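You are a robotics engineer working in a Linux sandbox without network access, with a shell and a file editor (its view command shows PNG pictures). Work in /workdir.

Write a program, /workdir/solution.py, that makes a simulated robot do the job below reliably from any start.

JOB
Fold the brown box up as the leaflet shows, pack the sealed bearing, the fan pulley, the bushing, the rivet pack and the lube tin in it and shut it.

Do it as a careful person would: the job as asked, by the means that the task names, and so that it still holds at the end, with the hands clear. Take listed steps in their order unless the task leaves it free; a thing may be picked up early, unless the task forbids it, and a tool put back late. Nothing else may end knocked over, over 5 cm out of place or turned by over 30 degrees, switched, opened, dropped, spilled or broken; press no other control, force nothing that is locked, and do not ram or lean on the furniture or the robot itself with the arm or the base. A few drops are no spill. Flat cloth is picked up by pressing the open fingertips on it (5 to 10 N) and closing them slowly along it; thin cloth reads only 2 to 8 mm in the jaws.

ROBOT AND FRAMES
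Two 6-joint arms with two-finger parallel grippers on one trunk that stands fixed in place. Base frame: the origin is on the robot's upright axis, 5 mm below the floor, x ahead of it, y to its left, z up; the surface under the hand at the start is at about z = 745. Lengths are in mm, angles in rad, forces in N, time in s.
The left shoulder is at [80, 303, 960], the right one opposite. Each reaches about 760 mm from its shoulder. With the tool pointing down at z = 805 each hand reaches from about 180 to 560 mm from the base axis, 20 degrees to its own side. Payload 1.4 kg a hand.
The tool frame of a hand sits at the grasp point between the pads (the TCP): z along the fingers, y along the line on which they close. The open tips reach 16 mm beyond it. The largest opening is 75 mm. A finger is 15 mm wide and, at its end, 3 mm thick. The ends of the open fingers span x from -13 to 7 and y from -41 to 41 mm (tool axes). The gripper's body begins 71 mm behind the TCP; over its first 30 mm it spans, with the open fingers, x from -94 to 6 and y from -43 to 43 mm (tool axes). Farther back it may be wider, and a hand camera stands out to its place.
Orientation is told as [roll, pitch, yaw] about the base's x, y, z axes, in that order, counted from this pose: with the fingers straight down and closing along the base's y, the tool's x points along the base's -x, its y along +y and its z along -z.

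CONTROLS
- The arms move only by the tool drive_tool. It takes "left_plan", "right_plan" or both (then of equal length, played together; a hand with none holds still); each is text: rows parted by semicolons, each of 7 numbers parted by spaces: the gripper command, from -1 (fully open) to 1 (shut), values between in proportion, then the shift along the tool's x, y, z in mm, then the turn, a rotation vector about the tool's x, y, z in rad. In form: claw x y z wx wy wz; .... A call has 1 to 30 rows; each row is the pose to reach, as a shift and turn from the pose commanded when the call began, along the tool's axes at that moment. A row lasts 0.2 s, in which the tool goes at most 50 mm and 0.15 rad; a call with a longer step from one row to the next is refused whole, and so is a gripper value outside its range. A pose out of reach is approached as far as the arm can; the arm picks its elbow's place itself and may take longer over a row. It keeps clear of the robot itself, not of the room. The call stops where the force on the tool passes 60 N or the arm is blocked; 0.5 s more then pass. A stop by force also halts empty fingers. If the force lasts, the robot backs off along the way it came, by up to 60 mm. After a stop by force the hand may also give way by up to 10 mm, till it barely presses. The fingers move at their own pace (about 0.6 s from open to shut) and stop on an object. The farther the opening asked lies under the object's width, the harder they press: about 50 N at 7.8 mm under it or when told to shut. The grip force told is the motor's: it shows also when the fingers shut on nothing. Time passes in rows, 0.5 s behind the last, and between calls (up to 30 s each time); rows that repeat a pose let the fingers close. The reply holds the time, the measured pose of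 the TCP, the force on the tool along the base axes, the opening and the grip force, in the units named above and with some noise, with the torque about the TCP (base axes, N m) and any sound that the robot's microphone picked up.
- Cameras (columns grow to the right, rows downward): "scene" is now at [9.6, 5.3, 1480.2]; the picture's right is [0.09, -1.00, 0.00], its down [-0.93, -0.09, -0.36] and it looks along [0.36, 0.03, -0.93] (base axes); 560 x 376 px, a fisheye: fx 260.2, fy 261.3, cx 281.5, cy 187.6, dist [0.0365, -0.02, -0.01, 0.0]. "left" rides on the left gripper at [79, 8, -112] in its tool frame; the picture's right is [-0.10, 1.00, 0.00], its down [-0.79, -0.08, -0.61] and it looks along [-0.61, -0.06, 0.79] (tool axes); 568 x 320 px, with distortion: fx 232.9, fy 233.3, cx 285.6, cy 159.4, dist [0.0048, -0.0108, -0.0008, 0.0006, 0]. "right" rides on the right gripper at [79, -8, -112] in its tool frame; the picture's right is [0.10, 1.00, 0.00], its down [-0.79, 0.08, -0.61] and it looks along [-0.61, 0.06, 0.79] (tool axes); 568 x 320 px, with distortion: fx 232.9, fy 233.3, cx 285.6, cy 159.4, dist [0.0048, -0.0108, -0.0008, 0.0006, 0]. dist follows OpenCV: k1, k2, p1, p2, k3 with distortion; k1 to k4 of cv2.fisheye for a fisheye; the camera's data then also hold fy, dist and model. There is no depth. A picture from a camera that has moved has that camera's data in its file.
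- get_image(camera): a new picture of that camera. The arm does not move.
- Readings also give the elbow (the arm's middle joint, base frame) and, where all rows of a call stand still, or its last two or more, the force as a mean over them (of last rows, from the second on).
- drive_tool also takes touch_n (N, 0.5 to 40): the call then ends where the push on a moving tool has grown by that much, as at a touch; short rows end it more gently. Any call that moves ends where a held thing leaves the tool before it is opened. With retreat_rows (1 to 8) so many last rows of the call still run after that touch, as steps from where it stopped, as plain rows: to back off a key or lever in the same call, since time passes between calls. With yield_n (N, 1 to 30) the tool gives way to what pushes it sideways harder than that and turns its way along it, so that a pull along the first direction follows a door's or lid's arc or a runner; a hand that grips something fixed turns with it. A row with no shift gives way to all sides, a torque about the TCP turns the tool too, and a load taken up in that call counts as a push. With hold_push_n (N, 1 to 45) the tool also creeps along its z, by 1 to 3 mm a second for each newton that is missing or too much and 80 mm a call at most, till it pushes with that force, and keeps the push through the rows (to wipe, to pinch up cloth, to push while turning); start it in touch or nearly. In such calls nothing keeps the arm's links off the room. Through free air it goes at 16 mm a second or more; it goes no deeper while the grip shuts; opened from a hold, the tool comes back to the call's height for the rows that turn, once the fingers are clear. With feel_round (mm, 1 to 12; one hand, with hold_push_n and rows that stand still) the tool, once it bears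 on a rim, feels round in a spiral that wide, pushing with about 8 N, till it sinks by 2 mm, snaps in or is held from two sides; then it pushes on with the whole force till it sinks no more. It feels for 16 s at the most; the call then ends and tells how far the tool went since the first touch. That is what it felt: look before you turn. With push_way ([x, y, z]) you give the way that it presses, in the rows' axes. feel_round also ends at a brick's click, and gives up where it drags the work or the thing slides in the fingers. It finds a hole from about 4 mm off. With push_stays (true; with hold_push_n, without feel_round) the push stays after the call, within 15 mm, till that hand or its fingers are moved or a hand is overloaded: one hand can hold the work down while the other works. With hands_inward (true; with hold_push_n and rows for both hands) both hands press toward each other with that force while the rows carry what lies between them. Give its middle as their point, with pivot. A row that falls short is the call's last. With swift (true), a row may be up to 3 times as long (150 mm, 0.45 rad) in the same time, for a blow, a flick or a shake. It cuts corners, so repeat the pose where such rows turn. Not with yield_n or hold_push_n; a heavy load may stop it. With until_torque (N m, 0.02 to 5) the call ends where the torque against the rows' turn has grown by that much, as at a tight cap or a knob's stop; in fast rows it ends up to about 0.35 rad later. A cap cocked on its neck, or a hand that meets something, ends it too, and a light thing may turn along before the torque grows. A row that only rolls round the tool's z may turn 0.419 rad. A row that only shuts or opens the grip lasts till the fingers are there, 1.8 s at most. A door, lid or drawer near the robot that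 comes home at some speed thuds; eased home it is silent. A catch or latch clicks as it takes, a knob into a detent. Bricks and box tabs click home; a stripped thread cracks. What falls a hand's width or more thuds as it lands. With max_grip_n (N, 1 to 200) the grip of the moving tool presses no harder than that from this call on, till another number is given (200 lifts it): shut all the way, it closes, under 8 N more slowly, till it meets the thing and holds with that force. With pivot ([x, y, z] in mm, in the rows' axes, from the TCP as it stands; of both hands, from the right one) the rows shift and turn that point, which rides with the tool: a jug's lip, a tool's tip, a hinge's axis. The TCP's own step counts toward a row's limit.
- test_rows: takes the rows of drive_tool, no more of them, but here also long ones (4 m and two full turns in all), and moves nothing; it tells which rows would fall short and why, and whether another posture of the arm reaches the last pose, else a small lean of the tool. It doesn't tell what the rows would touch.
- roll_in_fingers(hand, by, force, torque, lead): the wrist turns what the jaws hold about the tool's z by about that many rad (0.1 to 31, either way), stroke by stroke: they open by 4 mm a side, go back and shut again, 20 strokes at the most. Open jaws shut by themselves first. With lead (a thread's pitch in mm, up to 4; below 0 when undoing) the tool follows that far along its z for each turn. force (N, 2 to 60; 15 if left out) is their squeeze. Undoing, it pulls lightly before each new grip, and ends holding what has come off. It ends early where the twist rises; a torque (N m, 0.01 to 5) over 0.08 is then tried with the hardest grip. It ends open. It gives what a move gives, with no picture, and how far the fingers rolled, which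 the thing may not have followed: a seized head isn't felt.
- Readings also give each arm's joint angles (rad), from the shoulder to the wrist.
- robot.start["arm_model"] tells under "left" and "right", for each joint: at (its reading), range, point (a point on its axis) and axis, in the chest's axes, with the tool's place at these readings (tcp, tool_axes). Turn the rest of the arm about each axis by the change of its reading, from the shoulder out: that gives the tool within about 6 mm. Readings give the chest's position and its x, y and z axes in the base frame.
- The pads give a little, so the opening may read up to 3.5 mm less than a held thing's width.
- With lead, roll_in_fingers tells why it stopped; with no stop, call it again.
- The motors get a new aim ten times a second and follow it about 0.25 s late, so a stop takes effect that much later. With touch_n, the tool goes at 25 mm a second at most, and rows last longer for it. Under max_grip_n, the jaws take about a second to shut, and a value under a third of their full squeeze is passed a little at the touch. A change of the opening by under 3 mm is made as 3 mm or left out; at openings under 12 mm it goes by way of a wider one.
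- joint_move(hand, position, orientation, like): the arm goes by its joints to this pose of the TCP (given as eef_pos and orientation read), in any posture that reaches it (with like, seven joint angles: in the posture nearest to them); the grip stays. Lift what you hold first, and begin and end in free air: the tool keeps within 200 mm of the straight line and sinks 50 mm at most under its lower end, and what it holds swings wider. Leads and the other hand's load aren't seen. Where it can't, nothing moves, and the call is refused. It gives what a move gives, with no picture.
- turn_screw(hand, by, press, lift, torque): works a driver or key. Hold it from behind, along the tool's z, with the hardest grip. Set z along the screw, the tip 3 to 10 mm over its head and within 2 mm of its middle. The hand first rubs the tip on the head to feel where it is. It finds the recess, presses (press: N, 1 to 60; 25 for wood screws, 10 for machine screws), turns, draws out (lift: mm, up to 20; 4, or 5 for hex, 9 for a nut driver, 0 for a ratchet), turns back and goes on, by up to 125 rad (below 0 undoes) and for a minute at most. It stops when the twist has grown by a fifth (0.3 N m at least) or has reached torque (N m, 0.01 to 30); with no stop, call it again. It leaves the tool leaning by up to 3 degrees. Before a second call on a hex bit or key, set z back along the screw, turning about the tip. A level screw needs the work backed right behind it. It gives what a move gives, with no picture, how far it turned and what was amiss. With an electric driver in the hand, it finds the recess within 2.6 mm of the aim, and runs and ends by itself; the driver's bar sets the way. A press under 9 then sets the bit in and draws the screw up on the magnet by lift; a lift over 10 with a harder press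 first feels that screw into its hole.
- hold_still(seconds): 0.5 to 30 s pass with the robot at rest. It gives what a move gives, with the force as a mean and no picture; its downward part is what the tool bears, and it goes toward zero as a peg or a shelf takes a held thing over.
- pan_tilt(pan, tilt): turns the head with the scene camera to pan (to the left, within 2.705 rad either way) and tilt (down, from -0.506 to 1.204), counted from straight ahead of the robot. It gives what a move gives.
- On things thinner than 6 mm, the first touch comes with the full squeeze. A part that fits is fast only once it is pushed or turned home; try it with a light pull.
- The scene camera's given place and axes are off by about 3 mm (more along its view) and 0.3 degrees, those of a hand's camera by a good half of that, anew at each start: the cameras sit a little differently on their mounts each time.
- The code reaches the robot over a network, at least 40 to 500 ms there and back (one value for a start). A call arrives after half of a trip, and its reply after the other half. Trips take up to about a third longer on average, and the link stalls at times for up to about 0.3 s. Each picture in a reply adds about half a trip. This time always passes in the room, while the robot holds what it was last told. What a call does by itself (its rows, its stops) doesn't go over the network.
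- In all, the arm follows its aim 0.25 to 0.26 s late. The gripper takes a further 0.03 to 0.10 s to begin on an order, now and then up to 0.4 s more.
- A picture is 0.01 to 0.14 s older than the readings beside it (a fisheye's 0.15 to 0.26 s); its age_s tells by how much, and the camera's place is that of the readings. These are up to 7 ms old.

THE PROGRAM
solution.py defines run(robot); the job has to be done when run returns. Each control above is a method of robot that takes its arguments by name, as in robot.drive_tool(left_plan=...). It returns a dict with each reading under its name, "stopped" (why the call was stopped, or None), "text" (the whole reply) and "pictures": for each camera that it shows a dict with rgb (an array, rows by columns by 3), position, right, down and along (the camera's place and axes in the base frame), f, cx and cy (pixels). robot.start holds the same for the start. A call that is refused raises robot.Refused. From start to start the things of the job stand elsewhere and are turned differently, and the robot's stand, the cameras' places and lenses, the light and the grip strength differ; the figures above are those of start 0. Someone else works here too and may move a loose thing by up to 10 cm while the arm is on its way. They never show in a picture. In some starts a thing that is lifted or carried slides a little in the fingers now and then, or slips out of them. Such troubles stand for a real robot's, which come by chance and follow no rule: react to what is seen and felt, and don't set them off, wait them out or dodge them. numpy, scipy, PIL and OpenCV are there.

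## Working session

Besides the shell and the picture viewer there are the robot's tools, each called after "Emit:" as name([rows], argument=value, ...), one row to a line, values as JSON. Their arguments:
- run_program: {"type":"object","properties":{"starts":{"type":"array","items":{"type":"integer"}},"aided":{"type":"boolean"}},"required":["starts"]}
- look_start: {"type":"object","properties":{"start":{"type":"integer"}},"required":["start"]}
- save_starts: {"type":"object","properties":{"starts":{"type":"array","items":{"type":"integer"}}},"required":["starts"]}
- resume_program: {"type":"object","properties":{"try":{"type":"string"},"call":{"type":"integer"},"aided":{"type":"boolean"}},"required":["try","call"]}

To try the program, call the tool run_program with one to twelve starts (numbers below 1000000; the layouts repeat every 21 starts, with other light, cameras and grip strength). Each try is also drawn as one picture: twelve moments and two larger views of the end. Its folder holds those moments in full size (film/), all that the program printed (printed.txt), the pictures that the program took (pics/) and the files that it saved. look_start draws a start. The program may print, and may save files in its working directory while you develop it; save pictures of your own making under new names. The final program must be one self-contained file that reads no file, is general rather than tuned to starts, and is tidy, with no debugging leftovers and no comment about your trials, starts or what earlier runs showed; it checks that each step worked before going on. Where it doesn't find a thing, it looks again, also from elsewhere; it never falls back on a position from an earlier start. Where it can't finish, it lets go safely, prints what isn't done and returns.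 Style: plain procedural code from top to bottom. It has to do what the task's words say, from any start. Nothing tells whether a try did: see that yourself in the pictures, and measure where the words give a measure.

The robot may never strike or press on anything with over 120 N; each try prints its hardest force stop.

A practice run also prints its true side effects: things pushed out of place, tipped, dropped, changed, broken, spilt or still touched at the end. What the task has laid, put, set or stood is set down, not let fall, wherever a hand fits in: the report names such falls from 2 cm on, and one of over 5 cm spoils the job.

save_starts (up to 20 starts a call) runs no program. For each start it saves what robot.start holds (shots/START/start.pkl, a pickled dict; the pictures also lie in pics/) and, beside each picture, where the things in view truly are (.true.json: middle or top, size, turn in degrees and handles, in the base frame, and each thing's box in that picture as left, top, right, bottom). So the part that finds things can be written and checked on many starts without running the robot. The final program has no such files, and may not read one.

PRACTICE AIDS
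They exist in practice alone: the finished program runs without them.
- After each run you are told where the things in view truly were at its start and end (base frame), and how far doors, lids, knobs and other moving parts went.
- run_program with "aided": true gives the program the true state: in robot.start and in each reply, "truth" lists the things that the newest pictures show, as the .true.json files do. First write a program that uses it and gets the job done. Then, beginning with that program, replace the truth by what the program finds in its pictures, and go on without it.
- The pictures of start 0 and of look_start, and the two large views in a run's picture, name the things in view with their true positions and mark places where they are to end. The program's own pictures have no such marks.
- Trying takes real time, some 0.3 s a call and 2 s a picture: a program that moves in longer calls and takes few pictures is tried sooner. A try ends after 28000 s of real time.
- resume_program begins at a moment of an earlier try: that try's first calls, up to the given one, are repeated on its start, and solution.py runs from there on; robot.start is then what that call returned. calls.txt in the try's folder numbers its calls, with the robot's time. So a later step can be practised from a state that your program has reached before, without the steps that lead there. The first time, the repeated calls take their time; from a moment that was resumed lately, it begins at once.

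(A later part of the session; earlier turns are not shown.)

Emit:
run_program(starts=[231,232,233,234,235,236,238,241,247,248,249,250], aided=true)

```text
start 231: the program ran to its end; ended at 2150 s after 939 calls; force stops 0; side effects: none; picture: runs/126_start231/film.png
truly, at the start (base frame, mm): brown box middle [442.0, -243.0, 746.0], turned 20.0 degrees; sealed bearing middle [250.0, -423.0, 753.0], turned 36.0 degrees; brown box inside top [441.0, -242.0, 748.0], turned 20.0 degrees; fan pulley middle [346.0, -598.0, 755.0], turned -125.0 degrees; bushing middle [340.0, -443.0, 753.0], turned 142.0 degrees; rivet pack middle [586.0, 59.0, 754.0], turned 164.0 degrees; lube tin middle [520.0, 286.0, 755.0], turned 0.0 degrees; brown box left side middle [324.0, -286.0, 746.0], turned to 0.0 degrees (shut 90.0, open 0.0); brown box left front ear middle [364.0, -396.0, 746.0], turned to -0.0 degrees (shut 90.0, open 0.0); brown box left back ear middle [285.0, -177.0, 746.0], turned to 0.0 degrees (shut 90.0, open 0.0); brown box front wall middle [481.0, -352.0, 746.0], turned to -0.0 degrees (shut 90.0, open 0.0); brown box wall top middle [490.0, -378.0, 746.0], turned to -0.0 degrees (shut 90.0, open 0.0); brown box inner wall middle [500.0, -403.0, 746.0], turned to 0.0 degrees (shut 90.0, open 0.0); brown box back wall middle [403.0, -134.0, 746.0], turned to -0.0 degrees (shut 90.0, open 0.0); brown box left lid wing middle [255.0, -67.0, 746.0], turned to 0.0 degrees (shut 90.0, open 0.0); brown box lid flap middle [329.0, 69.0, 746.0], turned to 0.0 degrees (shut 90.0, open 0.0)
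truly, at the end (base frame, mm): brown box wall top middle [390.0, -200.0, 795.0], turned to 78.9 degrees (shut 90.0, open 0.0); brown box front wall middle [388.0, -204.0, 770.0], turned to 89.5 degrees (shut 90.0, open 0.0); brown box inner wall middle [391.0, -197.0, 772.0], turned to 100.1 degrees (shut 90.0, open 0.0); brown box left side middle [326.0, -82.0, 770.0], turned to 90.1 degrees (shut 90.0, open 0.0); brown box left lid wing middle [335.0, -81.0, 772.0], turned to 99.5 degrees (shut 90.0, open 0.0); brown box lid middle [423.0, -112.0, 791.0], turned to 93.7 degrees (shut 90.0, open 0.0); brown box right side middle [516.0, -154.0, 770.0], turned to 89.5 degrees (shut 90.0, open 0.0); brown box left back ear middle [383.0, -10.0, 770.0], turned to 91.5 degrees (shut 90.0, open 0.0); brown box back wall middle [454.0, -32.0, 770.0], turned to 88.4 degrees (shut 90.0, open 0.0)
truly, parts that move: brown box left side turns from 90 (shut) to 0 (open) degrees: 0 at the start, 0 to 136.3 on the way, 90.1 at the end; brown box left front ear turns from 90 (shut) to 0 (open) degrees: -0 at the start, -3.7 to 139.6 on the way, 89.6 at the end; brown box left back ear turns from 90 (shut) to 0 (open) degrees: 0 at the start, -3.7 to 154.4 on the way, 91.5 at the end; brown box front wall turns from 90 (shut) to 0 (open) degrees: -0 at the start, -0.9 to 93.1 on the way, 89.5 at the end; brown box wall top turns from 90 (shut) to 0 (open) degrees: -0 at the start, -0 to 80.1 on the way, 78.9 at the end; brown box inner wall turns from 90 (shut) to 0 (open) degrees: 0 at the start, 0 to 110.5 on the way, 100.1 at the end; brown box back wall turns from 90 (shut) to 0 (open) degrees: -0 at the start, -0.4 to 90.6 on the way, 88.4 at the end; brown box left lid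 wing turns from 90 (shut) to 0 (open) degrees: 0 at the start, 0 to 167.3 on the way, 99.5 at the end

start 232: the program ran to its end; ended at 1551 s after 749 calls; force stops 0; side effects: none; picture: runs/126_start232/film.png
truly, at the start (base frame, mm): brown box middle [468.0, -57.0, 733.0], turned 175.0 degrees; sealed bearing middle [652.0, -416.0, 740.0], turned 12.0 degrees; brown box inside top [468.0, -58.0, 735.0], turned 175.0 degrees; fan pulley middle [220.0, -195.0, 743.0], turned -76.0 degrees; bushing middle [302.0, -420.0, 740.0], turned 161.0 degrees; rivet pack middle [491.0, 331.0, 743.0], turned -155.0 degrees; lube tin middle [322.0, 203.0, 742.0], turned -17.0 degrees; brown box right front ear middle [353.0, 71.0, 733.0], turned to -0.0 degrees (shut 90.0, open 0.0); brown box right side middle [343.0, -46.0, 733.0], turned to 0.0 degrees (shut 90.0, open 0.0); brown box right lid wing middle [334.0, -276.0, 733.0], turned to 0.0 degrees (shut 90.0, open 0.0); brown box right back ear middle [334.0, -161.0, 733.0], turned to 0.0 degrees (shut 90.0, open 0.0); brown box front wall middle [478.0, 59.0, 733.0], turned to -0.0 degrees (shut 90.0, open 0.0); brown box wall top middle [480.0, 86.0, 733.0], turned to -0.0 degrees (shut 90.0, open 0.0); brown box inner wall middle [482.0, 113.0, 733.0], turned to 0.0 degrees (shut 90.0, open 0.0); brown box lid middle [450.0, -282.0, 733.0], turned to 0.0 degrees (shut 90.0, open 0.0); brown box back wall middle [459.0, -172.0, 733.0], turned to -0.0 degrees (shut 90.0, open 0.0)
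truly, at the end (base frame, mm): brown box middle [418.0, 103.0, 733.0], turned -158.0 degrees; sealed bearing middle [370.0, 114.0, 743.0], turned 42.0 degrees; brown box inside top [419.0, 102.0, 735.0], turned -158.0 degrees; fan pulley middle [220.0, -195.0, 743.0], turned -76.0 degrees; bushing middle [420.0, 89.0, 743.0], turned -109.0 degrees; rivet pack middle [440.0, 144.0, 746.0], turned -149.0 degrees; lube tin middle [394.0, 397.0, 743.0], turned 73.0 degrees; brown box wall top middle [385.0, 185.0, 782.0], turned to 80.3 degrees (shut 90.0, open 0.0); brown box front wall middle [384.0, 188.0, 758.0], turned to 89.5 degrees (shut 90.0, open 0.0); brown box inner wall middle [387.0, 182.0, 759.0], turned to 98.7 degrees (shut 90.0, open 0.0); brown box right lid wing middle [393.0, -90.0, 847.0], turned to 96.6 degrees (shut 90.0, open 0.0); brown box right side middle [324.0, 65.0, 758.0], turned to 89.9 degrees (shut 90.0, open 0.0); brown box lid flap middle [504.0, -111.0, 919.0], turned to 54.9 degrees (shut 90.0, open 0.0); brown box lid middle [486.0, -66.0, 833.0], turned to 9.7 degrees (shut 90.0, open 0.0); brown box right back ear middle [382.0, -7.0, 757.0], turned to 89.4 degrees (shut 90.0, open 0.0); brown box left side middle [512.0, 141.0, 758.0], turned to 89.8 degrees (shut 90.0, open 0.0)
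truly, parts that move: brown box right front ear turns from 90 (shut) to 0 (open) degrees: -0 at the start, -7.8 to 139.3 on the way, 89.6 at the end; brown box right side turns from 90 (shut) to 0 (open) degrees: 0 at the start, 0 to 138.3 on the way, 89.9 at the end; brown box right lid wing turns from 90 (shut) to 0 (open) degrees: 0 at the start, 0 to 162.7 on the way, 96.6 at the end; brown box right back ear turns from 90 (shut) to 0 (open) degrees: 0 at the start, -7.8 to 154.8 on the way, 89.4 at the end; brown box front wall turns from 90 (shut) to 0 (open) degrees: -0 at the start, -1 to 90.7 on the way, 89.5 at the end; brown box wall top turns from 90 (shut) to 0 (open) degrees: -0 at the start, -2 to 81.9 on the way, 80.3 at the end; brown box inner wall turns from 90 (shut) to 0 (open) degrees: 0 at the start, 0 to 124.9 on the way, 98.7 at the end; brown box lid turns from 90 (shut) to 0 (open) degrees: 0 at the start, -0.6 to 24.4 on the way, 9.7 at the end
pack the fan pulley: the left arm has no clear route
pack the fan pulley: the left arm has no clear route
pack the fan pulley: the left arm has no clear route
pack the fan pulley: the left arm has no clear route
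pack the fan pulley: the left arm has no clear route
pack the fan pulley: the left arm has no clear route
pack the fan pulley: the left arm has no clear route
pack the fan pulley: the left arm has no clear route
pack the fan pulley: the left arm has no clear route
pack the fan pulley: the left arm has no clear route
pack the fan pulley: the left arm has no clear route
pack the fan pulley: the left arm has no clear route
pack the fan pulley: the left arm has no clear route
pack the fan pulley: the left arm has no clear route
Stopped, could not pack the fan pulley. Not done: packing the parts, shutting the box.

start 233: the program ran to its end; ended at 1797 s after 874 calls; force stops 0; side effects: none; picture: runs/126_start233/film.png
truly, at the start (base frame, mm): brown box middle [445.0, 58.0, 748.0], turned 33.0 degrees; sealed bearing middle [600.0, -205.0, 755.0], turned -58.0 degrees; brown box inside top [444.0, 59.0, 749.0], turned 33.0 degrees; fan pulley middle [757.0, -239.0, 757.0], turned -114.0 degrees; bushing middle [387.0, -320.0, 755.0], turned 138.0 degrees; rivet pack middle [629.0, 542.0, 757.0], turned -161.0 degrees; lube tin middle [702.0, 433.0, 757.0], turned 161.0 degrees; brown box left front ear middle [404.0, -109.0, 748.0], turned to -0.0 degrees (shut 90.0, open 0.0); brown box left side middle [340.0, -11.0, 748.0], turned to 0.0 degrees (shut 90.0, open 0.0); brown box left back ear middle [277.0, 86.0, 748.0], turned to 0.0 degrees (shut 90.0, open 0.0); brown box front wall middle [508.0, -39.0, 748.0], turned to -0.0 degrees (shut 90.0, open 0.0); brown box wall top middle [523.0, -62.0, 748.0], turned to -0.0 degrees (shut 90.0, open 0.0); brown box inner wall middle [538.0, -85.0, 748.0], turned to -0.0 degrees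 (shut 90.0, open 0.0); brown box lid flap middle [264.0, 336.0, 748.0], turned to 0.0 degrees (shut 90.0, open 0.0); brown box back wall middle [382.0, 155.0, 748.0], turned to -0.0 degrees (shut 90.0, open 0.0); brown box right lid wing middle [417.0, 313.0, 748.0], turned to 0.0 degrees (shut 90.0, open 0.0)
truly, at the end (base frame, mm): brown box wall top middle [389.0, -184.0, 796.0], turned to 86.6 degrees (shut 90.0, open 0.0); brown box front wall middle [388.0, -187.0, 772.0], turned to 89.4 degrees (shut 90.0, open 0.0); brown box inner wall middle [391.0, -181.0, 773.0], turned to 92.5 degrees (shut 90.0, open 0.0); brown box left side middle [326.0, -65.0, 772.0], turned to 89.4 degrees (shut 90.0, open 0.0); brown box left lid wing middle [333.0, -65.0, 774.0], turned to 93.9 degrees (shut 90.0, open 0.0); brown box lid middle [423.0, -97.0, 792.0], turned to 92.3 degrees (shut 90.0, open 0.0); brown box right side middle [516.0, -138.0, 772.0], turned to 89.4 degrees (shut 90.0, open 0.0); brown box back wall middle [454.0, -16.0, 772.0], turned to 89.9 degrees (shut 90.0, open 0.0)
truly, parts that move: brown box left front ear turns from 90 (shut) to 0 (open) degrees: -0 at the start, -12 to 137.5 on the way, 89.6 at the end; brown box left side turns from 90 (shut) to 0 (open) degrees: 0 at the start, 0 to 140.3 on the way, 89.4 at the end; brown box left back ear turns from 90 (shut) to 0 (open) degrees: 0 at the start, -12 to 151.2 on the way, 89.6 at the end; brown box front wall turns from 90 (shut) to 0 (open) degrees: -0 at the start, -0.1 to 90.7 on the way, 89.4 at the end; brown box wall top turns from 90 (shut) to 0 (open) degrees: -0 at the start, -1.5 to 89 on the way, 86.6 at the end; brown box inner wall turns from 90 (shut) to 0 (open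) degrees: -0 at the start, -0 to 125.1 on the way, 92.5 at the end; brown box lid flap turns from 90 (shut) to 0 (open) degrees: 0 at the start, 0 to 106.9 on the way, 88 at the end; brown box back wall turns from 90 (shut) to 0 (open) degrees: -0 at the start, -0.7 to 90.5 on the way, 89.9 at the end

start 234: the program ran to its end; ended at 2098 s after 1023 calls; force stops 0; side effects: none; picture: runs/126_start234/film.png
truly, at the start (base frame, mm): brown box middle [429.0, 8.0, 743.0], turned -15.0 degrees; sealed bearing middle [442.0, -344.0, 750.0], turned 105.0 degrees; brown box inside top [429.0, 10.0, 745.0], turned -15.0 degrees; fan pulley middle [350.0, -216.0, 753.0], turned 54.0 degrees; bushing middle [439.0, -233.0, 751.0], turned -102.0 degrees; rivet pack middle [650.0, 190.0, 753.0], turned 104.0 degrees; lube tin middle [411.0, 428.0, 751.0], turned -175.0 degrees; brown box left front ear middle [278.0, -74.0, 743.0], turned to -0.0 degrees (shut 90.0, open 0.0); brown box inner wall middle [386.0, -157.0, 743.0], turned to 0.0 degrees (shut 90.0, open 0.0); brown box wall top middle [393.0, -131.0, 743.0], turned to -0.0 degrees (shut 90.0, open 0.0); brown box front wall middle [400.0, -104.0, 743.0], turned to -0.0 degrees (shut 90.0, open 0.0); brown box left back ear middle [337.0, 151.0, 743.0], turned to 0.0 degrees (shut 90.0, open 0.0); brown box left side middle [307.0, 40.0, 743.0], turned to 0.0 degrees (shut 90.0, open 0.0); brown box left lid wing middle [375.0, 259.0, 743.0], turned to 0.0 degrees (shut 90.0, open 0.0); brown box right front ear middle [521.0, -137.0, 743.0], turned to -0.0 degrees (shut 90.0, open 0.0); brown box back wall middle [458.0, 120.0, 743.0], turned to -0.0 degrees (shut 90.0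, open 0.0)
truly, at the end (base frame, mm): brown box middle [399.0, -149.0, 743.0], turned -25.0 degrees; brown box wall top middle [362.0, -230.0, 792.0], turned to 78.4 degrees (shut 90.0, open 0.0); brown box lid flap middle [365.0, -222.0, 778.0], turned to 88.6 degrees (shut 90.0, open 0.0); brown box front wall middle [360.0, -233.0, 767.0], turned to 89.5 degrees (shut 90.0, open 0.0); brown box inner wall middle [363.0, -226.0, 769.0], turned to 100.6 degrees (shut 90.0, open 0.0); brown box left lid wing middle [312.0, -105.0, 776.0], turned to 89.3 degrees (shut 90.0, open 0.0); brown box left side middle [307.0, -107.0, 767.0], turned to 91.4 degrees (shut 90.0, open 0.0); brown box lid middle [402.0, -143.0, 795.0], turned to 90.5 degrees (shut 90.0, open 0.0); brown box left back ear middle [369.0, -38.0, 767.0], turned to 89.5 degrees (shut 90.0, open 0.0); brown box back wall middle [438.0, -65.0, 767.0], turned to 87.2 degrees (shut 90.0, open 0.0)
truly, parts that move: brown box left front ear turns from 90 (shut) to 0 (open) degrees: -0 at the start, -11.7 to 139.1 on the way, 89.6 at the end; brown box inner wall turns from 90 (shut) to 0 (open) degrees: 0 at the start, 0 to 122.6 on the way, 100.6 at the end; brown box wall top turns from 90 (shut) to 0 (open) degrees: -0 at the start, -0.2 to 80.2 on the way, 78.4 at the end; brown box front wall turns from 90 (shut) to 0 (open) degrees: -0 at the start, -0.3 to 91.5 on the way, 89.5 at the end; brown box left back ear turns from 90 (shut) to 0 (open) degrees: 0 at the start, -11.7 to 152.1 on the way, 89.5 at the end; brown box left side turns from 90 (shut) to 0 (open) degrees: 0 at the start, 0 to 140.1 on the way, 91.4 at the end; brown box left lid wing turns from 90 (shut) to 0 (open) degrees: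 0 at the start, 0 to 162.6 on the way, 89.3 at the end; brown box right front ear turns from 90 (shut) to 0 (open) degrees: -0 at the start, -7.3 to 147.3 on the way, 89.6 at the end
pack the rivet pack: the rivet pack has moved
shut the lid: the flap does not go in

start 235: the program ran to its end; ended at 1803 s after 870 calls; force stops 0; side effects: none; picture: runs/126_start235/film.png
truly, at the start (base frame, mm): brown box middle [460.0, -89.0, 745.0], turned 140.0 degrees; sealed bearing middle [485.0, -550.0, 752.0], turned -163.0 degrees; brown box inside top [459.0, -90.0, 746.0], turned 140.0 degrees; fan pulley middle [478.0, -659.0, 755.0], turned 87.0 degrees; bushing middle [379.0, -568.0, 752.0], turned 168.0 degrees; rivet pack middle [430.0, 173.0, 754.0], turned -62.0 degrees; lube tin middle [714.0, 34.0, 753.0], turned 6.0 degrees; brown box lid flap middle [248.0, -344.0, 745.0], turned to 0.0 degrees (shut 90.0, open 0.0); brown box right front ear middle [439.0, 82.0, 745.0], turned to -0.0 degrees (shut 90.0, open 0.0); brown box left lid wing middle [403.0, -339.0, 745.0], turned to 0.0 degrees (shut 90.0, open 0.0); brown box lid middle [316.0, -263.0, 745.0], turned to -0.0 degrees (shut 90.0, open 0.0); brown box right side middle [364.0, -8.0, 745.0], turned to 0.0 degrees (shut 90.0, open 0.0); brown box right lid wing middle [225.0, -191.0, 745.0], turned to 0.0 degrees (shut 90.0, open 0.0)
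truly, at the end (base frame, mm): brown box middle [454.0, 102.0, 745.0], turned -168.0 degrees; sealed bearing middle [415.0, 41.0, 755.0], turned -58.0 degrees; brown box inside top [455.0, 101.0, 746.0], turned -168.0 degrees; fan pulley middle [392.0, 115.0, 758.0], turned 169.0 degrees; bushing middle [448.0, 89.0, 755.0], turned -86.0 degrees; rivet pack middle [681.0, 272.0, 754.0], turned -1.0 degrees; lube tin middle [722.0, 70.0, 770.0], turned 27.0 degrees; brown box wall top middle [436.0, 189.0, 794.0], turned to 78.6 degrees (shut 90.0, open 0.0); brown box inner wall middle [436.0, 185.0, 771.0], turned to 100.3 degrees (shut 90.0, open 0.0); brown box right side middle [356.0, 81.0, 769.0], turned to 90.8 degrees (shut 90.0, open 0.0); brown box right lid wing middle [399.0, -86.0, 857.0], turned to 97.0 degrees (shut 90.0, open 0.0); brown box lid flap middle [504.0, -126.0, 926.0], turned to 60.2 degrees (shut 90.0, open 0.0); brown box right back ear middle [401.0, 1.0, 768.0], turned to 90.8 degrees (shut 90.0, open 0.0); brown box lid middle [494.0, -78.0, 842.0], turned to 8.0 degrees (shut 90.0, open 0.0); brown box left side middle [554.0, 124.0, 769.0], turned to 88.7 degrees (shut 90.0, open 0.0)
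truly, parts that move: brown box lid flap turns from 90 (shut) to 0 (open) degrees: 0 at the start, 0 to 103.6 on the way, 60.2 at the end; brown box right front ear turns from 90 (shut) to 0 (open) degrees: -0 at the start, -12.7 to 138.7 on the way, 89.6 at the end; brown box left lid wing turns from 90 (shut) to 0 (open) degrees: 0 at the start, 0 to 164.5 on the way, 97.5 at the end; brown box lid turns from 90 (shut) to 0 (open) degrees: -0 at the start, -0.7 to 21.7 on the way, 8 at the end; brown box right side turns from 90 (shut) to 0 (open) degrees: 0 at the start, 0 to 140.6 on the way, 90.8 at the end; brown box right lid wing turns from 90 (shut) to 0 (open) degrees: 0 at the start, 0 to 164.3 on the way, 97 at the end; brown box back wall turns from 90 (shut) to 0 (open) degrees: -0 at the start, -1.2 to 90.6 on the way, 41.2 at the end; brown box right back ear turns from 90 (shut) to 0 (open) degrees: 0 at the start, -12.6 to 155.5 on the way, 90.8 at the end
pack the lube tin: the lube tin is not where it was seen
Stopped, not found: lube tin. Not done: packing the parts, shutting the box.

start 236: the program ran to its end; ended at 1828 s after 964 calls; force stops 0; side effects: none; picture: runs/126_start236/film.png
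truly, at the start (base frame, mm): brown box middle [488.0, -5.0, 742.0], turned 25.0 degrees; sealed bearing middle [440.0, -351.0, 749.0], turned 67.0 degrees; brown box inside top [488.0, -3.0, 744.0], turned 25.0 degrees; fan pulley middle [611.0, -279.0, 752.0], turned -5.0 degrees; bushing middle [417.0, -261.0, 749.0], turned 170.0 degrees; rivet pack middle [348.0, 424.0, 752.0], turned -70.0 degrees; lube tin middle [521.0, 423.0, 750.0], turned -58.0 degrees; brown box left front ear middle [424.0, -164.0, 742.0], turned to -0.0 degrees (shut 90.0, open 0.0); brown box left side middle [375.0, -58.0, 742.0], turned to 0.0 degrees (shut 90.0, open 0.0); brown box left lid wing middle [286.0, 154.0, 742.0], turned to 0.0 degrees (shut 90.0, open 0.0); brown box left back ear middle [326.0, 47.0, 742.0], turned to 0.0 degrees (shut 90.0, open 0.0); brown box lid middle [393.0, 200.0, 742.0], turned to 0.0 degrees (shut 90.0, open 0.0); brown box back wall middle [439.0, 100.0, 742.0], turned to -0.0 degrees (shut 90.0, open 0.0); brown box front wall middle [537.0, -109.0, 742.0], turned to -0.0 degrees (shut 90.0, open 0.0); brown box wall top middle [549.0, -134.0, 742.0], turned to -0.0 degrees (shut 90.0, open 0.0); brown box inner wall middle [560.0, -159.0, 742.0], turned to 0.0 degrees (shut 90.0, open 0.0)
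truly, at the end (base frame, mm): brown box wall top middle [389.0, -180.0, 791.0], turned to 77.7 degrees (shut 90.0, open 0.0); brown box front wall middle [388.0, -183.0, 766.0], turned to 89.5 degrees (shut 90.0, open 0.0); brown box inner wall middle [391.0, -176.0, 768.0], turned to 101.2 degrees (shut 90.0, open 0.0); brown box left side middle [329.0, -59.0, 766.0], turned to 89.5 degrees (shut 90.0, open 0.0); brown box left lid wing middle [337.0, -58.0, 768.0], turned to 97.2 degrees (shut 90.0, open 0.0); brown box lid middle [426.0, -92.0, 787.0], turned to 94.2 degrees (shut 90.0, open 0.0); brown box right side middle [517.0, -137.0, 766.0], turned to 89.5 degrees (shut 90.0, open 0.0); brown box left back ear middle [388.0, 12.0, 766.0], turned to 89.4 degrees (shut 90.0, open 0.0); brown box back wall middle [459.0, -12.0, 766.0], turned to 87.9 degrees (shut 90.0, open 0.0)
truly, parts that move: brown box left front ear turns from 90 (shut) to 0 (open) degrees: -0 at the start, -12 to 136.7 on the way, 89.8 at the end; brown box left side turns from 90 (shut) to 0 (open) degrees: 0 at the start, 0 to 140.3 on the way, 89.5 at the end; brown box left lid wing turns from 90 (shut) to 0 (open) degrees: 0 at the start, 0 to 163.3 on the way, 97.2 at the end; brown box left back ear turns from 90 (shut) to 0 (open) degrees: 0 at the start, -12 to 156.6 on the way, 89.4 at the end; brown box lid turns from 90 (shut) to 0 (open) degrees: 0 at the start, -0.8 to 94.6 on the way, 94.2 at the end; brown box back wall turns from 90 (shut) to 0 (open) degrees: -0 at the start, -1.3 to 90.7 on the way, 87.9 at the end; brown box front wall turns from 90 (shut) to 0 (open) degrees: -0 at the start, -2.4 to 90.6 on the way, 89.5 at the end; brown box wall top turns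 from 90 (shut) to 0 (open) degrees: -0 at the start, -0.4 to 80 on the way, 77.7 at the end

start 238: the program ran to its end; ended at 1772 s after 840 calls; force stops 0; side effects: none; picture: runs/126_start238/film.png
truly, at the start (base frame, mm): brown box middle [455.0, -88.0, 734.0], turned -21.0 degrees; sealed bearing middle [279.0, -386.0, 741.0], turned 58.0 degrees; brown box inside top [456.0, -86.0, 736.0], turned -21.0 degrees; fan pulley middle [470.0, -399.0, 743.0], turned 59.0 degrees; bushing middle [198.0, -451.0, 741.0], turned 135.0 degrees; rivet pack middle [345.0, 198.0, 743.0], turned 91.0 degrees; lube tin middle [466.0, 329.0, 742.0], turned 138.0 degrees; brown box inner wall middle [394.0, -246.0, 734.0], turned to 0.0 degrees (shut 90.0, open 0.0); brown box left front ear middle [296.0, -152.0, 734.0], turned to -0.0 degrees (shut 90.0, open 0.0); brown box left back ear middle [380.0, 65.0, 734.0], turned to 0.0 degrees (shut 90.0, open 0.0); brown box wall top middle [404.0, -221.0, 734.0], turned to -0.0 degrees (shut 90.0, open 0.0); brown box left side middle [338.0, -43.0, 734.0], turned to 0.0 degrees (shut 90.0, open 0.0); brown box front wall middle [413.0, -196.0, 734.0], turned to -0.0 degrees (shut 90.0, open 0.0); brown box left lid wing middle [430.0, 168.0, 734.0], turned to 0.0 degrees (shut 90.0, open 0.0); brown box back wall middle [497.0, 20.0, 734.0], turned to -0.0 degrees (shut 90.0, open 0.0); brown box right front ear middle [530.0, -243.0, 734.0], turned to -0.0 degrees (shut 90.0, open 0.0)
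truly, at the end (base frame, mm): brown box middle [404.0, 22.0, 734.0], turned -43.0 degrees; sealed bearing middle [279.0, -386.0, 741.0], turned 58.0 degrees; brown box inside top [405.0, 23.0, 736.0], turned -43.0 degrees; fan pulley middle [470.0, -399.0, 743.0], turned 59.0 degrees; bushing middle [267.0, -476.0, 741.0], turned 134.0 degrees; rivet pack middle [376.0, 423.0, 743.0], turned 120.0 degrees; lube tin middle [466.0, 329.0, 742.0], turned 138.0 degrees; brown box left lid wing middle [450.0, 211.0, 847.0], turned to 97.9 degrees (shut 90.0, open 0.0); brown box left side middle [329.0, 91.0, 758.0], turned to 90.4 degrees (shut 90.0, open 0.0); brown box left back ear middle [410.0, 138.0, 758.0], turned to 89.2 degrees (shut 90.0, open 0.0); brown box wall top middle [343.0, -43.0, 783.0], turned to 79.3 degrees (shut 90.0, open 0.0); brown box front wall middle [341.0, -45.0, 758.0], turned to 89.5 degrees (shut 90.0, open 0.0); brown box inner wall middle [346.0, -40.0, 760.0], turned to 99.7 degrees (shut 90.0, open 0.0); brown box lid flap middle [560.0, 191.0, 919.0], turned to 57.9 degrees (shut 90.0, open 0.0); brown box lid middle [528.0, 156.0, 833.0], turned to 10.2 degrees (shut 90.0, open 0.0); brown box back wall middle [478.0, 103.0, 750.0], turned to 40.9 degrees (shut 90.0, open 0.0)
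truly, parts that move: brown box inner wall turns from 90 (shut) to 0 (open) degrees: 0 at the start, -0.4 to 118.7 on the way, 99.7 at the end; brown box left front ear turns from 90 (shut) to 0 (open) degrees: -0 at the start, -8.6 to 136.5 on the way, 89.6 at the end; brown box left back ear turns from 90 (shut) to 0 (open) degrees: 0 at the start, -23.7 to 150.9 on the way, 89.2 at the end; brown box wall top turns from 90 (shut) to 0 (open) degrees: -0 at the start, -2.3 to 80.2 on the way, 79.3 at the end; brown box left side turns from 90 (shut) to 0 (open) degrees: 0 at the start, 0 to 144.6 on the way, 90.4 at the end; brown box front wall turns from 90 (shut) to 0 (open) degrees: -0 at the start, -0.1 to 90.5 on the way, 89.5 at the end; brown box left lid wing turns from 90 (shut) to 0 (open) degrees: 0 at the start, 0 to 164.6 on the way, 97.9 at the end; brown box back wall turns from 90 (shut) to 0 (open) degrees: -0 at the start, -1.4 to 48.4 on the way, 40.9 at the end
pack the bushing: the jaws did not get the bushing
pack the bushing: the bushing is not where it was seen
pack the bushing: the bushing is not where it was seen
EXC KeyError('bushing') ['run:25', 'run:117', 'pack_parts:89', 'pack_in_turn:81', 'achieve:32', 'take_stock:336', 'look:175', 'fit_box:152', 'move_box:99', '<genexpr>:99']

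start 241: the program ran to its end; ended at 2310 s after 1057 calls; force stops 3, the hardest at 86 N; side effects: spares bench is still touched; picture: runs/126_start241/film.png
truly, at the start (base frame, mm): brown box middle [435.0, -360.0, 749.0], turned -17.0 degrees; sealed bearing middle [453.0, -648.0, 755.0], turned 94.0 degrees; brown box inside top [436.0, -358.0, 751.0], turned -17.0 degrees; fan pulley middle [166.0, -566.0, 759.0], turned 131.0 degrees; bushing middle [131.0, -488.0, 756.0], turned -67.0 degrees; rivet pack middle [706.0, -101.0, 758.0], turned 49.0 degrees; lube tin middle [604.0, 75.0, 758.0], turned 180.0 degrees; brown box left front ear middle [281.0, -435.0, 749.0], turned to -0.0 degrees (shut 90.0, open 0.0); brown box inner wall middle [385.0, -522.0, 749.0], turned to 0.0 degrees (shut 90.0, open 0.0); brown box wall top middle [393.0, -497.0, 749.0], turned to -0.0 degrees (shut 90.0, open 0.0); brown box front wall middle [401.0, -470.0, 749.0], turned to -0.0 degrees (shut 90.0, open 0.0); brown box left side middle [315.0, -322.0, 749.0], turned to 0.0 degrees (shut 90.0, open 0.0); brown box right front ear middle [520.0, -509.0, 749.0], turned to -0.0 degrees (shut 90.0, open 0.0)
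truly, at the end (base frame, mm): brown box middle [464.0, -158.0, 749.0], turned -2.0 degrees; sealed bearing middle [453.0, -648.0, 755.0], turned 94.0 degrees; brown box inside top [464.0, -157.0, 751.0], turned -2.0 degrees; fan pulley middle [166.0, -566.0, 759.0], turned 131.0 degrees; bushing middle [463.0, -160.0, 759.0], turned 100.0 degrees; rivet pack middle [789.0, -92.0, 758.0], turned 111.0 degrees; lube tin middle [623.0, 100.0, 758.0], turned 177.0 degrees; brown box right side middle [565.0, -162.0, 773.0], turned to 91.2 degrees (shut 90.0, open 0.0); brown box right lid wing middle [564.0, 11.0, 860.0], turned to 97.9 degrees (shut 90.0, open 0.0); brown box back wall middle [467.0, -48.0, 765.0], turned to 40.2 degrees (shut 90.0, open 0.0); brown box inner wall middle [461.0, -243.0, 775.0], turned to 99.7 degrees (shut 90.0, open 0.0); brown box wall top middle [461.0, -247.0, 798.0], turned to 79.3 degrees (shut 90.0, open 0.0); brown box lid middle [470.0, 26.0, 846.0], turned to 9.1 degrees (shut 90.0, open 0.0); brown box left lid wing middle [376.0, 17.0, 860.0], turned to 100.3 degrees (shut 90.0, open 0.0); brown box lid flap middle [471.0, 75.0, 930.0], turned to 62.3 degrees (shut 90.0, open 0.0); brown box left back ear middle [392.0, -67.0, 773.0], turned to 87.2 degrees (shut 90.0, open 0.0)
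truly, parts that move: brown box left front ear turns from 90 (shut) to 0 (open) degrees: -0 at the start, -0.8 to 136.6 on the way, 89.6 at the end; brown box inner wall turns from 90 (shut) to 0 (open) degrees: 0 at the start, 0 to 120.7 on the way, 99.7 at the end; brown box wall top turns from 90 (shut) to 0 (open) degrees: -0 at the start, -1.4 to 80.7 on the way, 79.3 at the end; brown box front wall turns from 90 (shut) to 0 (open) degrees: -0 at the start, -0.1 to 90.6 on the way, 89.5 at the end; brown box left side turns from 90 (shut) to 0 (open) degrees: 0 at the start, 0 to 136.6 on the way, 90.9 at the end; brown box right front ear turns from 90 (shut) to 0 (open) degrees: -0 at the start, -1.4 to 145.5 on the way, 89.6 at the end; brown box left back ear turns from 90 (shut) to 0 (open) degrees: 0 at the start, -4.3 to 152.4 on the way, 87.2 at the end; brown box back wall turns from 90 (shut) to 0 (open) degrees: -0 at the start, -2.3 to 50.7 on the way, 40.2 at the end
pack the bushing: the jaws did not get the bushing
pack the rivet pack: a move was cut short: stopped in row 11 (right hand): the force on the tool passed its limit at 77 N (the readings are from after the stop); the commanded pose is now the measured one
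Stopped, a move was cut short: stopped in row 4 (right hand): the force on the tool passed its limit at 86 N (the readings are from after the stop); the commanded pose is now the measured one. Not done: packing the parts, shutting the box.
The hands are not fully clear: a move was cut short: stopped in row 4 (right hand): the force on the tool passed its limit at 78 N (the readings are from after the stop); the commanded pose is now the measured one

start 247: the program ran to its end; ended at 3215 s after 1370 calls; force stops 0; side effects: none; picture: runs/126_start247/film.png
truly, at the start (base frame, mm): brown box middle [512.0, 13.0, 734.0], turned 27.0 degrees; sealed bearing middle [700.0, -257.0, 741.0], turned -170.0 degrees; brown box inside top [512.0, 15.0, 736.0], turned 27.0 degrees; fan pulley middle [507.0, -357.0, 745.0], turned -145.0 degrees; bushing middle [426.0, -291.0, 741.0], turned -45.0 degrees; rivet pack middle [436.0, 385.0, 744.0], turned -50.0 degrees; lube tin middle [309.0, 417.0, 742.0], turned 56.0 degrees; brown box left side middle [400.0, -44.0, 734.0], turned to 0.0 degrees (shut 90.0, open 0.0); brown box left front ear middle [454.0, -148.0, 734.0], turned to -0.0 degrees (shut 90.0, open 0.0); brown box lid flap middle [361.0, 309.0, 734.0], turned to 0.0 degrees (shut 90.0, open 0.0); brown box left back ear middle [348.0, 59.0, 734.0], turned to 0.0 degrees (shut 90.0, open 0.0); brown box front wall middle [565.0, -90.0, 734.0], turned to -0.0 degrees (shut 90.0, open 0.0); brown box right lid wing middle [511.0, 270.0, 734.0], turned to 0.0 degrees (shut 90.0, open 0.0); brown box wall top middle [577.0, -114.0, 734.0], turned to -0.0 degrees (shut 90.0, open 0.0); brown box lid middle [410.0, 215.0, 734.0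], turned to 0.0 degrees (shut 90.0, open 0.0); brown box back wall middle [460.0, 116.0, 734.0], turned to -0.0 degrees (shut 90.0, open 0.0)
truly, at the end (base frame, mm): brown box middle [473.0, -113.0, 734.0], turned -3.0 degrees; sealed bearing middle [700.0, -257.0, 741.0], turned -170.0 degrees; brown box inside top [473.0, -111.0, 736.0], turned -3.0 degrees; fan pulley middle [507.0, -357.0, 745.0], turned -145.0 degrees; bushing middle [504.0, -498.0, 741.0], turned -47.0 degrees; rivet pack middle [502.0, 553.0, 744.0], turned 1.0 degrees; lube tin middle [374.0, 527.0, 742.0], turned 130.0 degrees; brown box left lid wing middle [384.0, 121.0, 753.0], turned to 80.6 degrees (shut 90.0, open 0.0); brown box left side middle [372.0, -108.0, 758.0], turned to 90.3 degrees (shut 90.0, open 0.0); brown box wall top middle [469.0, -201.0, 783.0], turned to 79.5 degrees (shut 90.0, open 0.0); brown box front wall middle [469.0, -205.0, 758.0], turned to 89.5 degrees (shut 90.0, open 0.0); brown box inner wall middle [469.0, -198.0, 760.0], turned to 99.5 degrees (shut 90.0, open 0.0); brown box lid flap middle [489.0, 219.0, 738.0], turned to 9.7 degrees (shut 90.0, open 0.0); brown box lid middle [484.0, 113.0, 734.0], turned to -0.0 degrees (shut 90.0, open 0.0); brown box left back ear middle [403.0, -21.0, 758.0], turned to 90.2 degrees (shut 90.0, open 0.0)
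truly, parts that move: brown box left side turns from 90 (shut) to 0 (open) degrees: 0 at the start, 0 to 140.6 on the way, 90.3 at the end; brown box left front ear turns from 90 (shut) to 0 (open) degrees: -0 at the start, -12.8 to 142.2 on the way, 89.6 at the end; brown box lid flap turns from 90 (shut) to 0 (open) degrees: 0 at the start, 0 to 47.3 on the way, 9.7 at the end; brown box left back ear turns from 90 (shut) to 0 (open) degrees: 0 at the start, -12.8 to 154 on the way, 90.2 at the end; brown box front wall turns from 90 (shut) to 0 (open) degrees: -0 at the start, -0.1 to 91.8 on the way, 89.5 at the end; brown box right lid wing turns from 90 (shut) to 0 (open) degrees: 0 at the start, -0.2 to 167.3 on the way, 99.7 at the end; brown box wall top turns from 90 (shut) to 0 (open) degrees: -0 at the start, -0.2 to 80.8 on the way, 79.5 at the end; brown box lid turns from 90 (shut) to 0 (open) degrees: 0 at the start, -0.1 to 0.9 on the way, -0 at the end
Stopped, could not raise the back wall. Not done: folding the back wall and lid, packing the parts, shutting the box.

start 248: the program ran to its end; ended at 2084 s after 1068 calls; force stops 0; side effects: none; picture: runs/126_start248/film.png
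truly, at the start (base frame, mm): brown box middle [438.0, -299.0, 742.0], turned 16.0 degrees; sealed bearing middle [358.0, -518.0, 748.0], turned 142.0 degrees; brown box inside top [438.0, -298.0, 743.0], turned 16.0 degrees; fan pulley middle [461.0, -628.0, 751.0], turned -119.0 degrees; bushing middle [343.0, -665.0, 748.0], turned 103.0 degrees; rivet pack middle [411.0, 143.0, 751.0], turned -78.0 degrees; lube tin middle [651.0, 29.0, 751.0], turned -42.0 degrees; brown box left front ear middle [351.0, -447.0, 742.0], turned to -0.0 degrees (shut 90.0, open 0.0); brown box left side middle [318.0, -334.0, 742.0], turned to 0.0 degrees (shut 90.0, open 0.0); brown box front wall middle [471.0, -410.0, 742.0], turned to -0.0 degrees (shut 90.0, open 0.0); brown box wall top middle [478.0, -437.0, 742.0], turned to -0.0 degrees (shut 90.0, open 0.0); brown box inner wall middle [486.0, -462.0, 742.0], turned to 0.0 degrees (shut 90.0, open 0.0); brown box left back ear middle [286.0, -224.0, 742.0], turned to 0.0 degrees (shut 90.0, open 0.0); brown box back wall middle [406.0, -188.0, 742.0], turned to -0.0 degrees (shut 90.0, open 0.0); brown box lid flap middle [345.0, 20.0, 742.0], turned to 0.0 degrees (shut 90.0, open 0.0); brown box right front ear middle [592.0, -377.0, 742.0], turned to -0.0 degrees (shut 90.0, open 0.0)
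truly, at the end (base frame, mm): brown box middle [373.0, -222.0, 742.0], turned -22.0 degrees; brown box wall top middle [340.0, -304.0, 791.0], turned to 78.4 degrees (shut 90.0, open 0.0); brown box front wall middle [339.0, -307.0, 766.0], turned to 89.5 degrees (shut 90.0, open 0.0); brown box inner wall middle [342.0, -301.0, 768.0], turned to 100.6 degrees (shut 90.0, open 0.0); brown box lid flap middle [343.0, -297.0, 763.0], turned to 86.5 degrees (shut 90.0, open 0.0); brown box left side middle [279.0, -184.0, 766.0], turned to 89.5 degrees (shut 90.0, open 0.0); brown box left lid wing middle [288.0, -184.0, 768.0], turned to 99.9 degrees (shut 90.0, open 0.0); brown box lid middle [376.0, -217.0, 786.0], turned to 93.5 degrees (shut 90.0, open 0.0); brown box left back ear middle [337.0, -112.0, 766.0], turned to 89.6 degrees (shut 90.0, open 0.0); brown box right side middle [468.0, -260.0, 766.0], turned to 89.5 degrees (shut 90.0, open 0.0); brown box back wall middle [408.0, -137.0, 766.0], turned to 88.7 degrees (shut 90.0, open 0.0)
truly, parts that move: brown box left front ear turns from 90 (shut) to 0 (open) degrees: -0 at the start, -11.1 to 141 on the way, 89.6 at the end; brown box left side turns from 90 (shut) to 0 (open) degrees: 0 at the start, 0 to 139.8 on the way, 89.5 at the end; brown box front wall turns from 90 (shut) to 0 (open) degrees: -0 at the start, -0.1 to 90.7 on the way, 89.5 at the end; brown box wall top turns from 90 (shut) to 0 (open) degrees: -0 at the start, -1.4 to 79.9 on the way, 78.4 at the end; brown box inner wall turns from 90 (shut) to 0 (open) degrees: 0 at the start, 0 to 123.6 on the way, 100.6 at the end; brown box left back ear turns from 90 (shut) to 0 (open) degrees: 0 at the start, -11 to 154.1 on the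 way, 89.6 at the end; brown box back wall turns from 90 (shut) to 0 (open) degrees: -0 at the start, -1.1 to 90.6 on the way, 88.7 at the end; brown box lid flap turns from 90 (shut) to 0 (open) degrees: 0 at the start, 0 to 112.5 on the way, 86.5 at the end
pack the sealed bearing: a move was cut short: stopped in row 15 (right hand): the held thing left the tool; the commanded pose is now the measured one

start 249: the program ran to its end; ended at 1996 s after 858 calls; force stops 0; side effects: none; picture: runs/126_start249/film.png
truly, at the start (base frame, mm): brown box middle [380.0, -100.0, 742.0], turned 5.0 degrees; sealed bearing middle [631.0, -260.0, 748.0], turned 115.0 degrees; brown box inside top [380.0, -98.0, 743.0], turned 5.0 degrees; fan pulley middle [410.0, -363.0, 751.0], turned 34.0 degrees; bushing middle [295.0, -346.0, 749.0], turned -121.0 degrees; rivet pack middle [462.0, 314.0, 750.0], turned -128.0 degrees; lube tin middle [443.0, 445.0, 750.0], turned -180.0 degrees; brown box lid middle [361.0, 125.0, 742.0], turned to 0.0 degrees (shut 90.0, open 0.0); brown box left lid wing middle [246.0, 119.0, 742.0], turned to 0.0 degrees (shut 90.0, open 0.0); brown box back wall middle [371.0, 15.0, 742.0], turned to -0.0 degrees (shut 90.0, open 0.0); brown box left back ear middle [246.0, 4.0, 742.0], turned to 0.0 degrees (shut 90.0, open 0.0); brown box left side middle [255.0, -111.0, 742.0], turned to 0.0 degrees (shut 90.0, open 0.0); brown box left front ear middle [265.0, -228.0, 742.0], turned to -0.0 degrees (shut 90.0, open 0.0); brown box lid flap middle [352.0, 231.0, 742.0], turned to 0.0 degrees (shut 90.0, open 0.0); brown box right lid wing middle [476.0, 138.0, 742.0], turned to 0.0 degrees (shut 90.0, open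 0.0); brown box front wall middle [390.0, -216.0, 742.0], turned to -0.0 degrees (shut 90.0, open 0.0)
truly, at the end (base frame, mm): brown box wall top middle [396.0, -195.0, 790.0], turned to 87.1 degrees (shut 90.0, open 0.0); brown box front wall middle [395.0, -198.0, 766.0], turned to 89.4 degrees (shut 90.0, open 0.0); brown box left side middle [334.0, -76.0, 766.0], turned to 89.5 degrees (shut 90.0, open 0.0); brown box left lid wing middle [342.0, -75.0, 768.0], turned to 98.9 degrees (shut 90.0, open 0.0); brown box lid middle [431.0, -108.0, 787.0], turned to 93.0 degrees (shut 90.0, open 0.0); brown box right side middle [523.0, -150.0, 766.0], turned to 89.5 degrees (shut 90.0, open 0.0); brown box left back ear middle [392.0, -3.0, 766.0], turned to 89.5 degrees (shut 90.0, open 0.0); brown box back wall middle [462.0, -28.0, 766.0], turned to 89.2 degrees (shut 90.0, open 0.0)
truly, parts that move: brown box lid turns from 90 (shut) to 0 (open) degrees: 0 at the start, -0.6 to 93 on the way, 93 at the end; brown box left lid wing turns from 90 (shut) to 0 (open) degrees: 0 at the start, 0 to 166.1 on the way, 98.9 at the end; brown box back wall turns from 90 (shut) to 0 (open) degrees: -0 at the start, -0.2 to 90.6 on the way, 89.2 at the end; brown box left back ear turns from 90 (shut) to 0 (open) degrees: 0 at the start, -13.3 to 153 on the way, 89.5 at the end; brown box left side turns from 90 (shut) to 0 (open) degrees: 0 at the start, 0 to 140.9 on the way, 89.5 at the end; brown box left front ear turns from 90 (shut) to 0 (open) degrees: -0 at the start, -13.3 to 137.2 on the way, 89.6 at the end; brown box lid flap turns from 90 (shut) to 0 (open) degrees: 0 at the start, 0 to 117.8 on the way, 87.1 at the end; brown box right lid wing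 turns from 90 (shut) to 0 (open) degrees: 0 at the start, 0 to 164 on the way, 97.6 at the end

start 250: the program ran to its end; ended at 2273 s after 1010 calls; force stops 0; side effects: none; picture: runs/126_start250/film.png
truly, at the start (base frame, mm): brown box middle [439.0, -212.0, 748.0], turned -27.0 degrees; sealed bearing middle [542.0, -434.0, 754.0], turned -27.0 degrees; brown box inside top [440.0, -211.0, 750.0], turned -27.0 degrees; fan pulley middle [381.0, -564.0, 758.0], turned 79.0 degrees; bushing middle [521.0, -621.0, 755.0], turned -33.0 degrees; rivet pack middle [758.0, 159.0, 757.0], turned -114.0 degrees; lube tin middle [445.0, 171.0, 757.0], turned -123.0 degrees; brown box left back ear middle [380.0, -52.0, 748.0], turned to 0.0 degrees (shut 90.0, open 0.0); brown box left side middle [327.0, -155.0, 748.0], turned to 0.0 degrees (shut 90.0, open 0.0); brown box left lid wing middle [441.0, 45.0, 748.0], turned to 0.0 degrees (shut 90.0, open 0.0); brown box back wall middle [492.0, -109.0, 748.0], turned to -0.0 degrees (shut 90.0, open 0.0); brown box left front ear middle [274.0, -259.0, 748.0], turned to -0.0 degrees (shut 90.0, open 0.0); brown box lid middle [543.0, -11.0, 748.0], turned to 0.0 degrees (shut 90.0, open 0.0); brown box inner wall middle [361.0, -363.0, 748.0], turned to 0.0 degrees (shut 90.0, open 0.0); brown box lid flap middle [591.0, 83.0, 748.0], turned to 0.0 degrees (shut 90.0, open 0.0); brown box wall top middle [374.0, -339.0, 748.0], turned to -0.0 degrees (shut 90.0, open 0.0)
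truly, at the end (base frame, mm): brown box wall top middle [397.0, -200.0, 797.0], turned to 86.8 degrees (shut 90.0, open 0.0); brown box front wall middle [395.0, -204.0, 772.0], turned to 89.4 degrees (shut 90.0, open 0.0); brown box inner wall middle [398.0, -197.0, 773.0], turned to 92.4 degrees (shut 90.0, open 0.0); brown box left side middle [334.0, -81.0, 772.0], turned to 90.7 degrees (shut 90.0, open 0.0); brown box left lid wing middle [340.0, -81.0, 774.0], turned to 92.9 degrees (shut 90.0, open 0.0); brown box lid middle [430.0, -113.0, 793.0], turned to 92.7 degrees (shut 90.0, open 0.0); brown box right side middle [523.0, -154.0, 772.0], turned to 89.4 degrees (shut 90.0, open 0.0)
truly, parts that move: brown box left back ear turns from 90 (shut) to 0 (open) degrees: 0 at the start, -14.6 to 154.4 on the way, 90.6 at the end; brown box left side turns from 90 (shut) to 0 (open) degrees: 0 at the start, 0 to 141.5 on the way, 90.7 at the end; brown box left lid wing turns from 90 (shut) to 0 (open) degrees: 0 at the start, 0 to 167 on the way, 92.9 at the end; brown box back wall turns from 90 (shut) to 0 (open) degrees: -0 at the start, -0.5 to 90.5 on the way, 89.5 at the end; brown box left front ear turns from 90 (shut) to 0 (open) degrees: -0 at the start, -0 to 138.5 on the way, 89.6 at the end; brown box lid turns from 90 (shut) to 0 (open) degrees: 0 at the start, -0.6 to 92.7 on the way, 92.7 at the end; brown box inner wall turns from 90 (shut) to 0 (open) degrees: 0 at the start, -0.2 to 122.7 on the way, 92.4 at the end; brown box lid flap turns from 90 (shut) to 0 (open) degrees: 0 at the start, 0 to 117.5 on the way, 87.5 at the end
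fold the front wall: the inner wall lies flat
```

```bash
cd /workdir; echo == 232; awk '/raise the back wall/{f=1} f' runs/126_start232/log.txt | grep -v "^see\|^above\|^ at\|^miss\|^width\|^carry\|^L" | cut -c1-150 | sed -n 5,32p; echo == 235; tail -32 runs/126_start235/log.txt | cut -c1-150; echo == 238;  awk '/pack the bushing/{f=1} f' runs/126_start238/log.txt | cut -c1-150 | head -70
```

```text
== 232
slide [425. 100. 203.]
choose slide the box l ['left side',1.0,0.0,0.0,1.0,0.3] 0.93
## 635 pack the bushing t1366
pack bushing r [305.5 -416. 737.1 0. 0.4] [425.9 90.8 740.1 1.6 0.4]
 put tip 10,10,4 F 2,1,7 B=42
## 659 pack the sealed bearing t1408
pack sealed bearing r [653.5 -413.5 737.1 1.6 0.6] [371.6 111.2 740.1 2.1 0.6]
 put tip 52,-26,3 F 3,2,6 
## 684 pack the rivet pack t1457
pack rivet pack l [598.5 389.5 737.1 1.6 0.4] [453.1 145.2 740.1 2.1 0.4]
 put tip -35,-30,0 F -1,-1,3 
## 707 pack the fan pulley t1497
pack fan pulley l [225. -194.5 737.1 5.2 0.7] [399. 43.5 740.1 1.6 0.7]
TROUBLE the left arm has no clear route
## 710 pack the fan pulley t1497
pack fan pulley l [225. -194.5 737.1 5.2 0.7] [398.8 42.1 740.1 1.6 0.7]
TROUBLE the left arm has no clear route
## 713 pack the fan pulley t1497
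pack fan pulley l [225. -194.5 737.1 5.2 0.7] [398.8 42.1 740.1 1.6 0.7]
TROUBLE the left arm has no clear route
## 716 pack the fan pulley t1497
pack fan pulley l [225. -194.5 737.1 5.2 0.7] [398.8 42.1 740.1 1.6 0.7]
TROUBLE the left arm has no clear route
## 719 pack the fan pulley t1497
pack fan pulley l [225. -192.4 737.1 5.2 0.7] [398.8 42.1 740.1 1.6 0.7]
TROUBLE the left arm has no clear route
## 722 pack the fan pulley t1497
pack fan pulley l [225. -194.5 737.1 5.2 0.7] [398.8 42.1 740.1 1.6 0.7]
== 235
 at tip 146,740,-2 F 0,-1,6 
see fan pulley 0.55 [5. -2.5] 56.0 err [6. 0.]
miss [7.7 -4.5 -0. ]
width 59.4
AGAIN 0.18608700618219132 [3.7 5.6]
 put tip 58,-23,1 F 0,0,6 
see fan pulley 0.35 [-2. -1.] 52.0 err [1. -2.]
## 787 pack the sealed bearing t1613
pack sealed bearing r [488. -548. 744.8 0.8 0.3] [421.4 43.7 747.8 2.6 0.3]
carry 121.25643431899562
see sealed bearing 0.77 [-2.5 0. ] 48.0 err [0. 2.]
above [4.2 -0.6 3. ]
 at tip 118,634,-3 F -1,1,8 box=(454,103,745,-168,0)
see sealed bearing 0.65 [2.5 -1. ] 52.0 err [3. 1.]
miss [5.8 -2.5 -0. ]
width 49.2
 put tip 55,59,-1 F 2,0,3 
L810 0.84 err2,0,1,0
see sealed bearing 0.54 [0. -2.5] 48.0 err [4. -3.]
L815 0.93 err-2,1,1,1
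## 815 pack the lube tin t1665
drag lube tin l [120. 1.8 1. 0.8 1. ]
see lube tin 0.43 [-4.5 7. ] 50.0 err [-6. 6.]
 hook tip -232,123,18 F -2,1,9 Fl=60
## 823 pack the lube tin t1689
pack lube tin l [679.5 144.3 744.8 0.8 0.7] [488.6 139.7 747.8 0.3 0.7]
carry 88.56411923480323
see lube tin 0.07 [-1. 6.5] 46.0 err [-43. 81.]
see lube tin 0.37 [38. -73.] 46.0 err [-4. 1.]
TROUBLE the lube tin is not where it was seen
L832 0.91 Lid15(8) Fl53(60) Lw95 Rw99
## 870 end t1801
== 238
## 792 pack the bushing t1681
pack bushing r [196. -453. 733.6 1.8 -0.2] [435.9 -93.5 736.6 3.4 -0.2]
carry 88.62462266512728
see bushing 0.80 [0. 0.] 38.0 err [-2. -2.]
above [-0.8 0.6 -0.5]
 at tip -70,-415,0 F 0,1,7 F=90 Fl=58 I=100 Lid=10 box=(430,-99,734,-23,0)
see bushing 0.20 [7.5 4. ] 38.0 err [-63. 27.]
miss [-2.6 -0. -0. ]
width 7.2
TROUBLE the jaws did not get the bushing
L806 0.92 Rbe89 Fl58
## 806 pack the bushing t1703
pack bushing r [196. -453. 733.6 0. -0.2] [435.9 -94.1 736.6 3.4 -0.2]
carry 88.62462266512728
CUT row 15 (row 15: the arm would meet the robot's body; short by 6.0 mm and 0.035 rad)
CUT row 1 (row 1: the arm would meet the robot's body; short by 10.0 mm and 0.035 rad)
see bushing 0.06 [-14.5 -24. ] 38.0 err [-85. -1.]
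see bushing 0.14 [74. 48.] 35.0 err [3. 71.]
TROUBLE the bushing is not where it was seen
L819 0.93 Lbe83(89)
saw bushing [398. -3.] 0.52
## 819 pack the bushing t1724
slide [375. -60. -13.]
slide [400. 20. -43.]
choose slide the box r ['right side',1.0,0.0,0.0,-1.0,0.3] 0.93
L822 0.91 B36(41)
L831 0.91 @399,22,-43
pack bushing l [397.2 -1.1 733.6 0.8 0.3] [405.2 28.5 736.6 2.6 0.3]
carry 41.26600426494008
see bushing 0.01 [18.5 19.5] 35.0 err [149. 494.]
see bushing 0.29 [-68. -29.] 35.0 err [62. 446.]
TROUBLE the bushing is not where it was seen
EXC KeyError('bushing') ['run:25','run:117','pack_parts:89','pack_in_turn:81','achieve:32','take_stock:336','look:175','fit_box:152','move_box:99','<g
```

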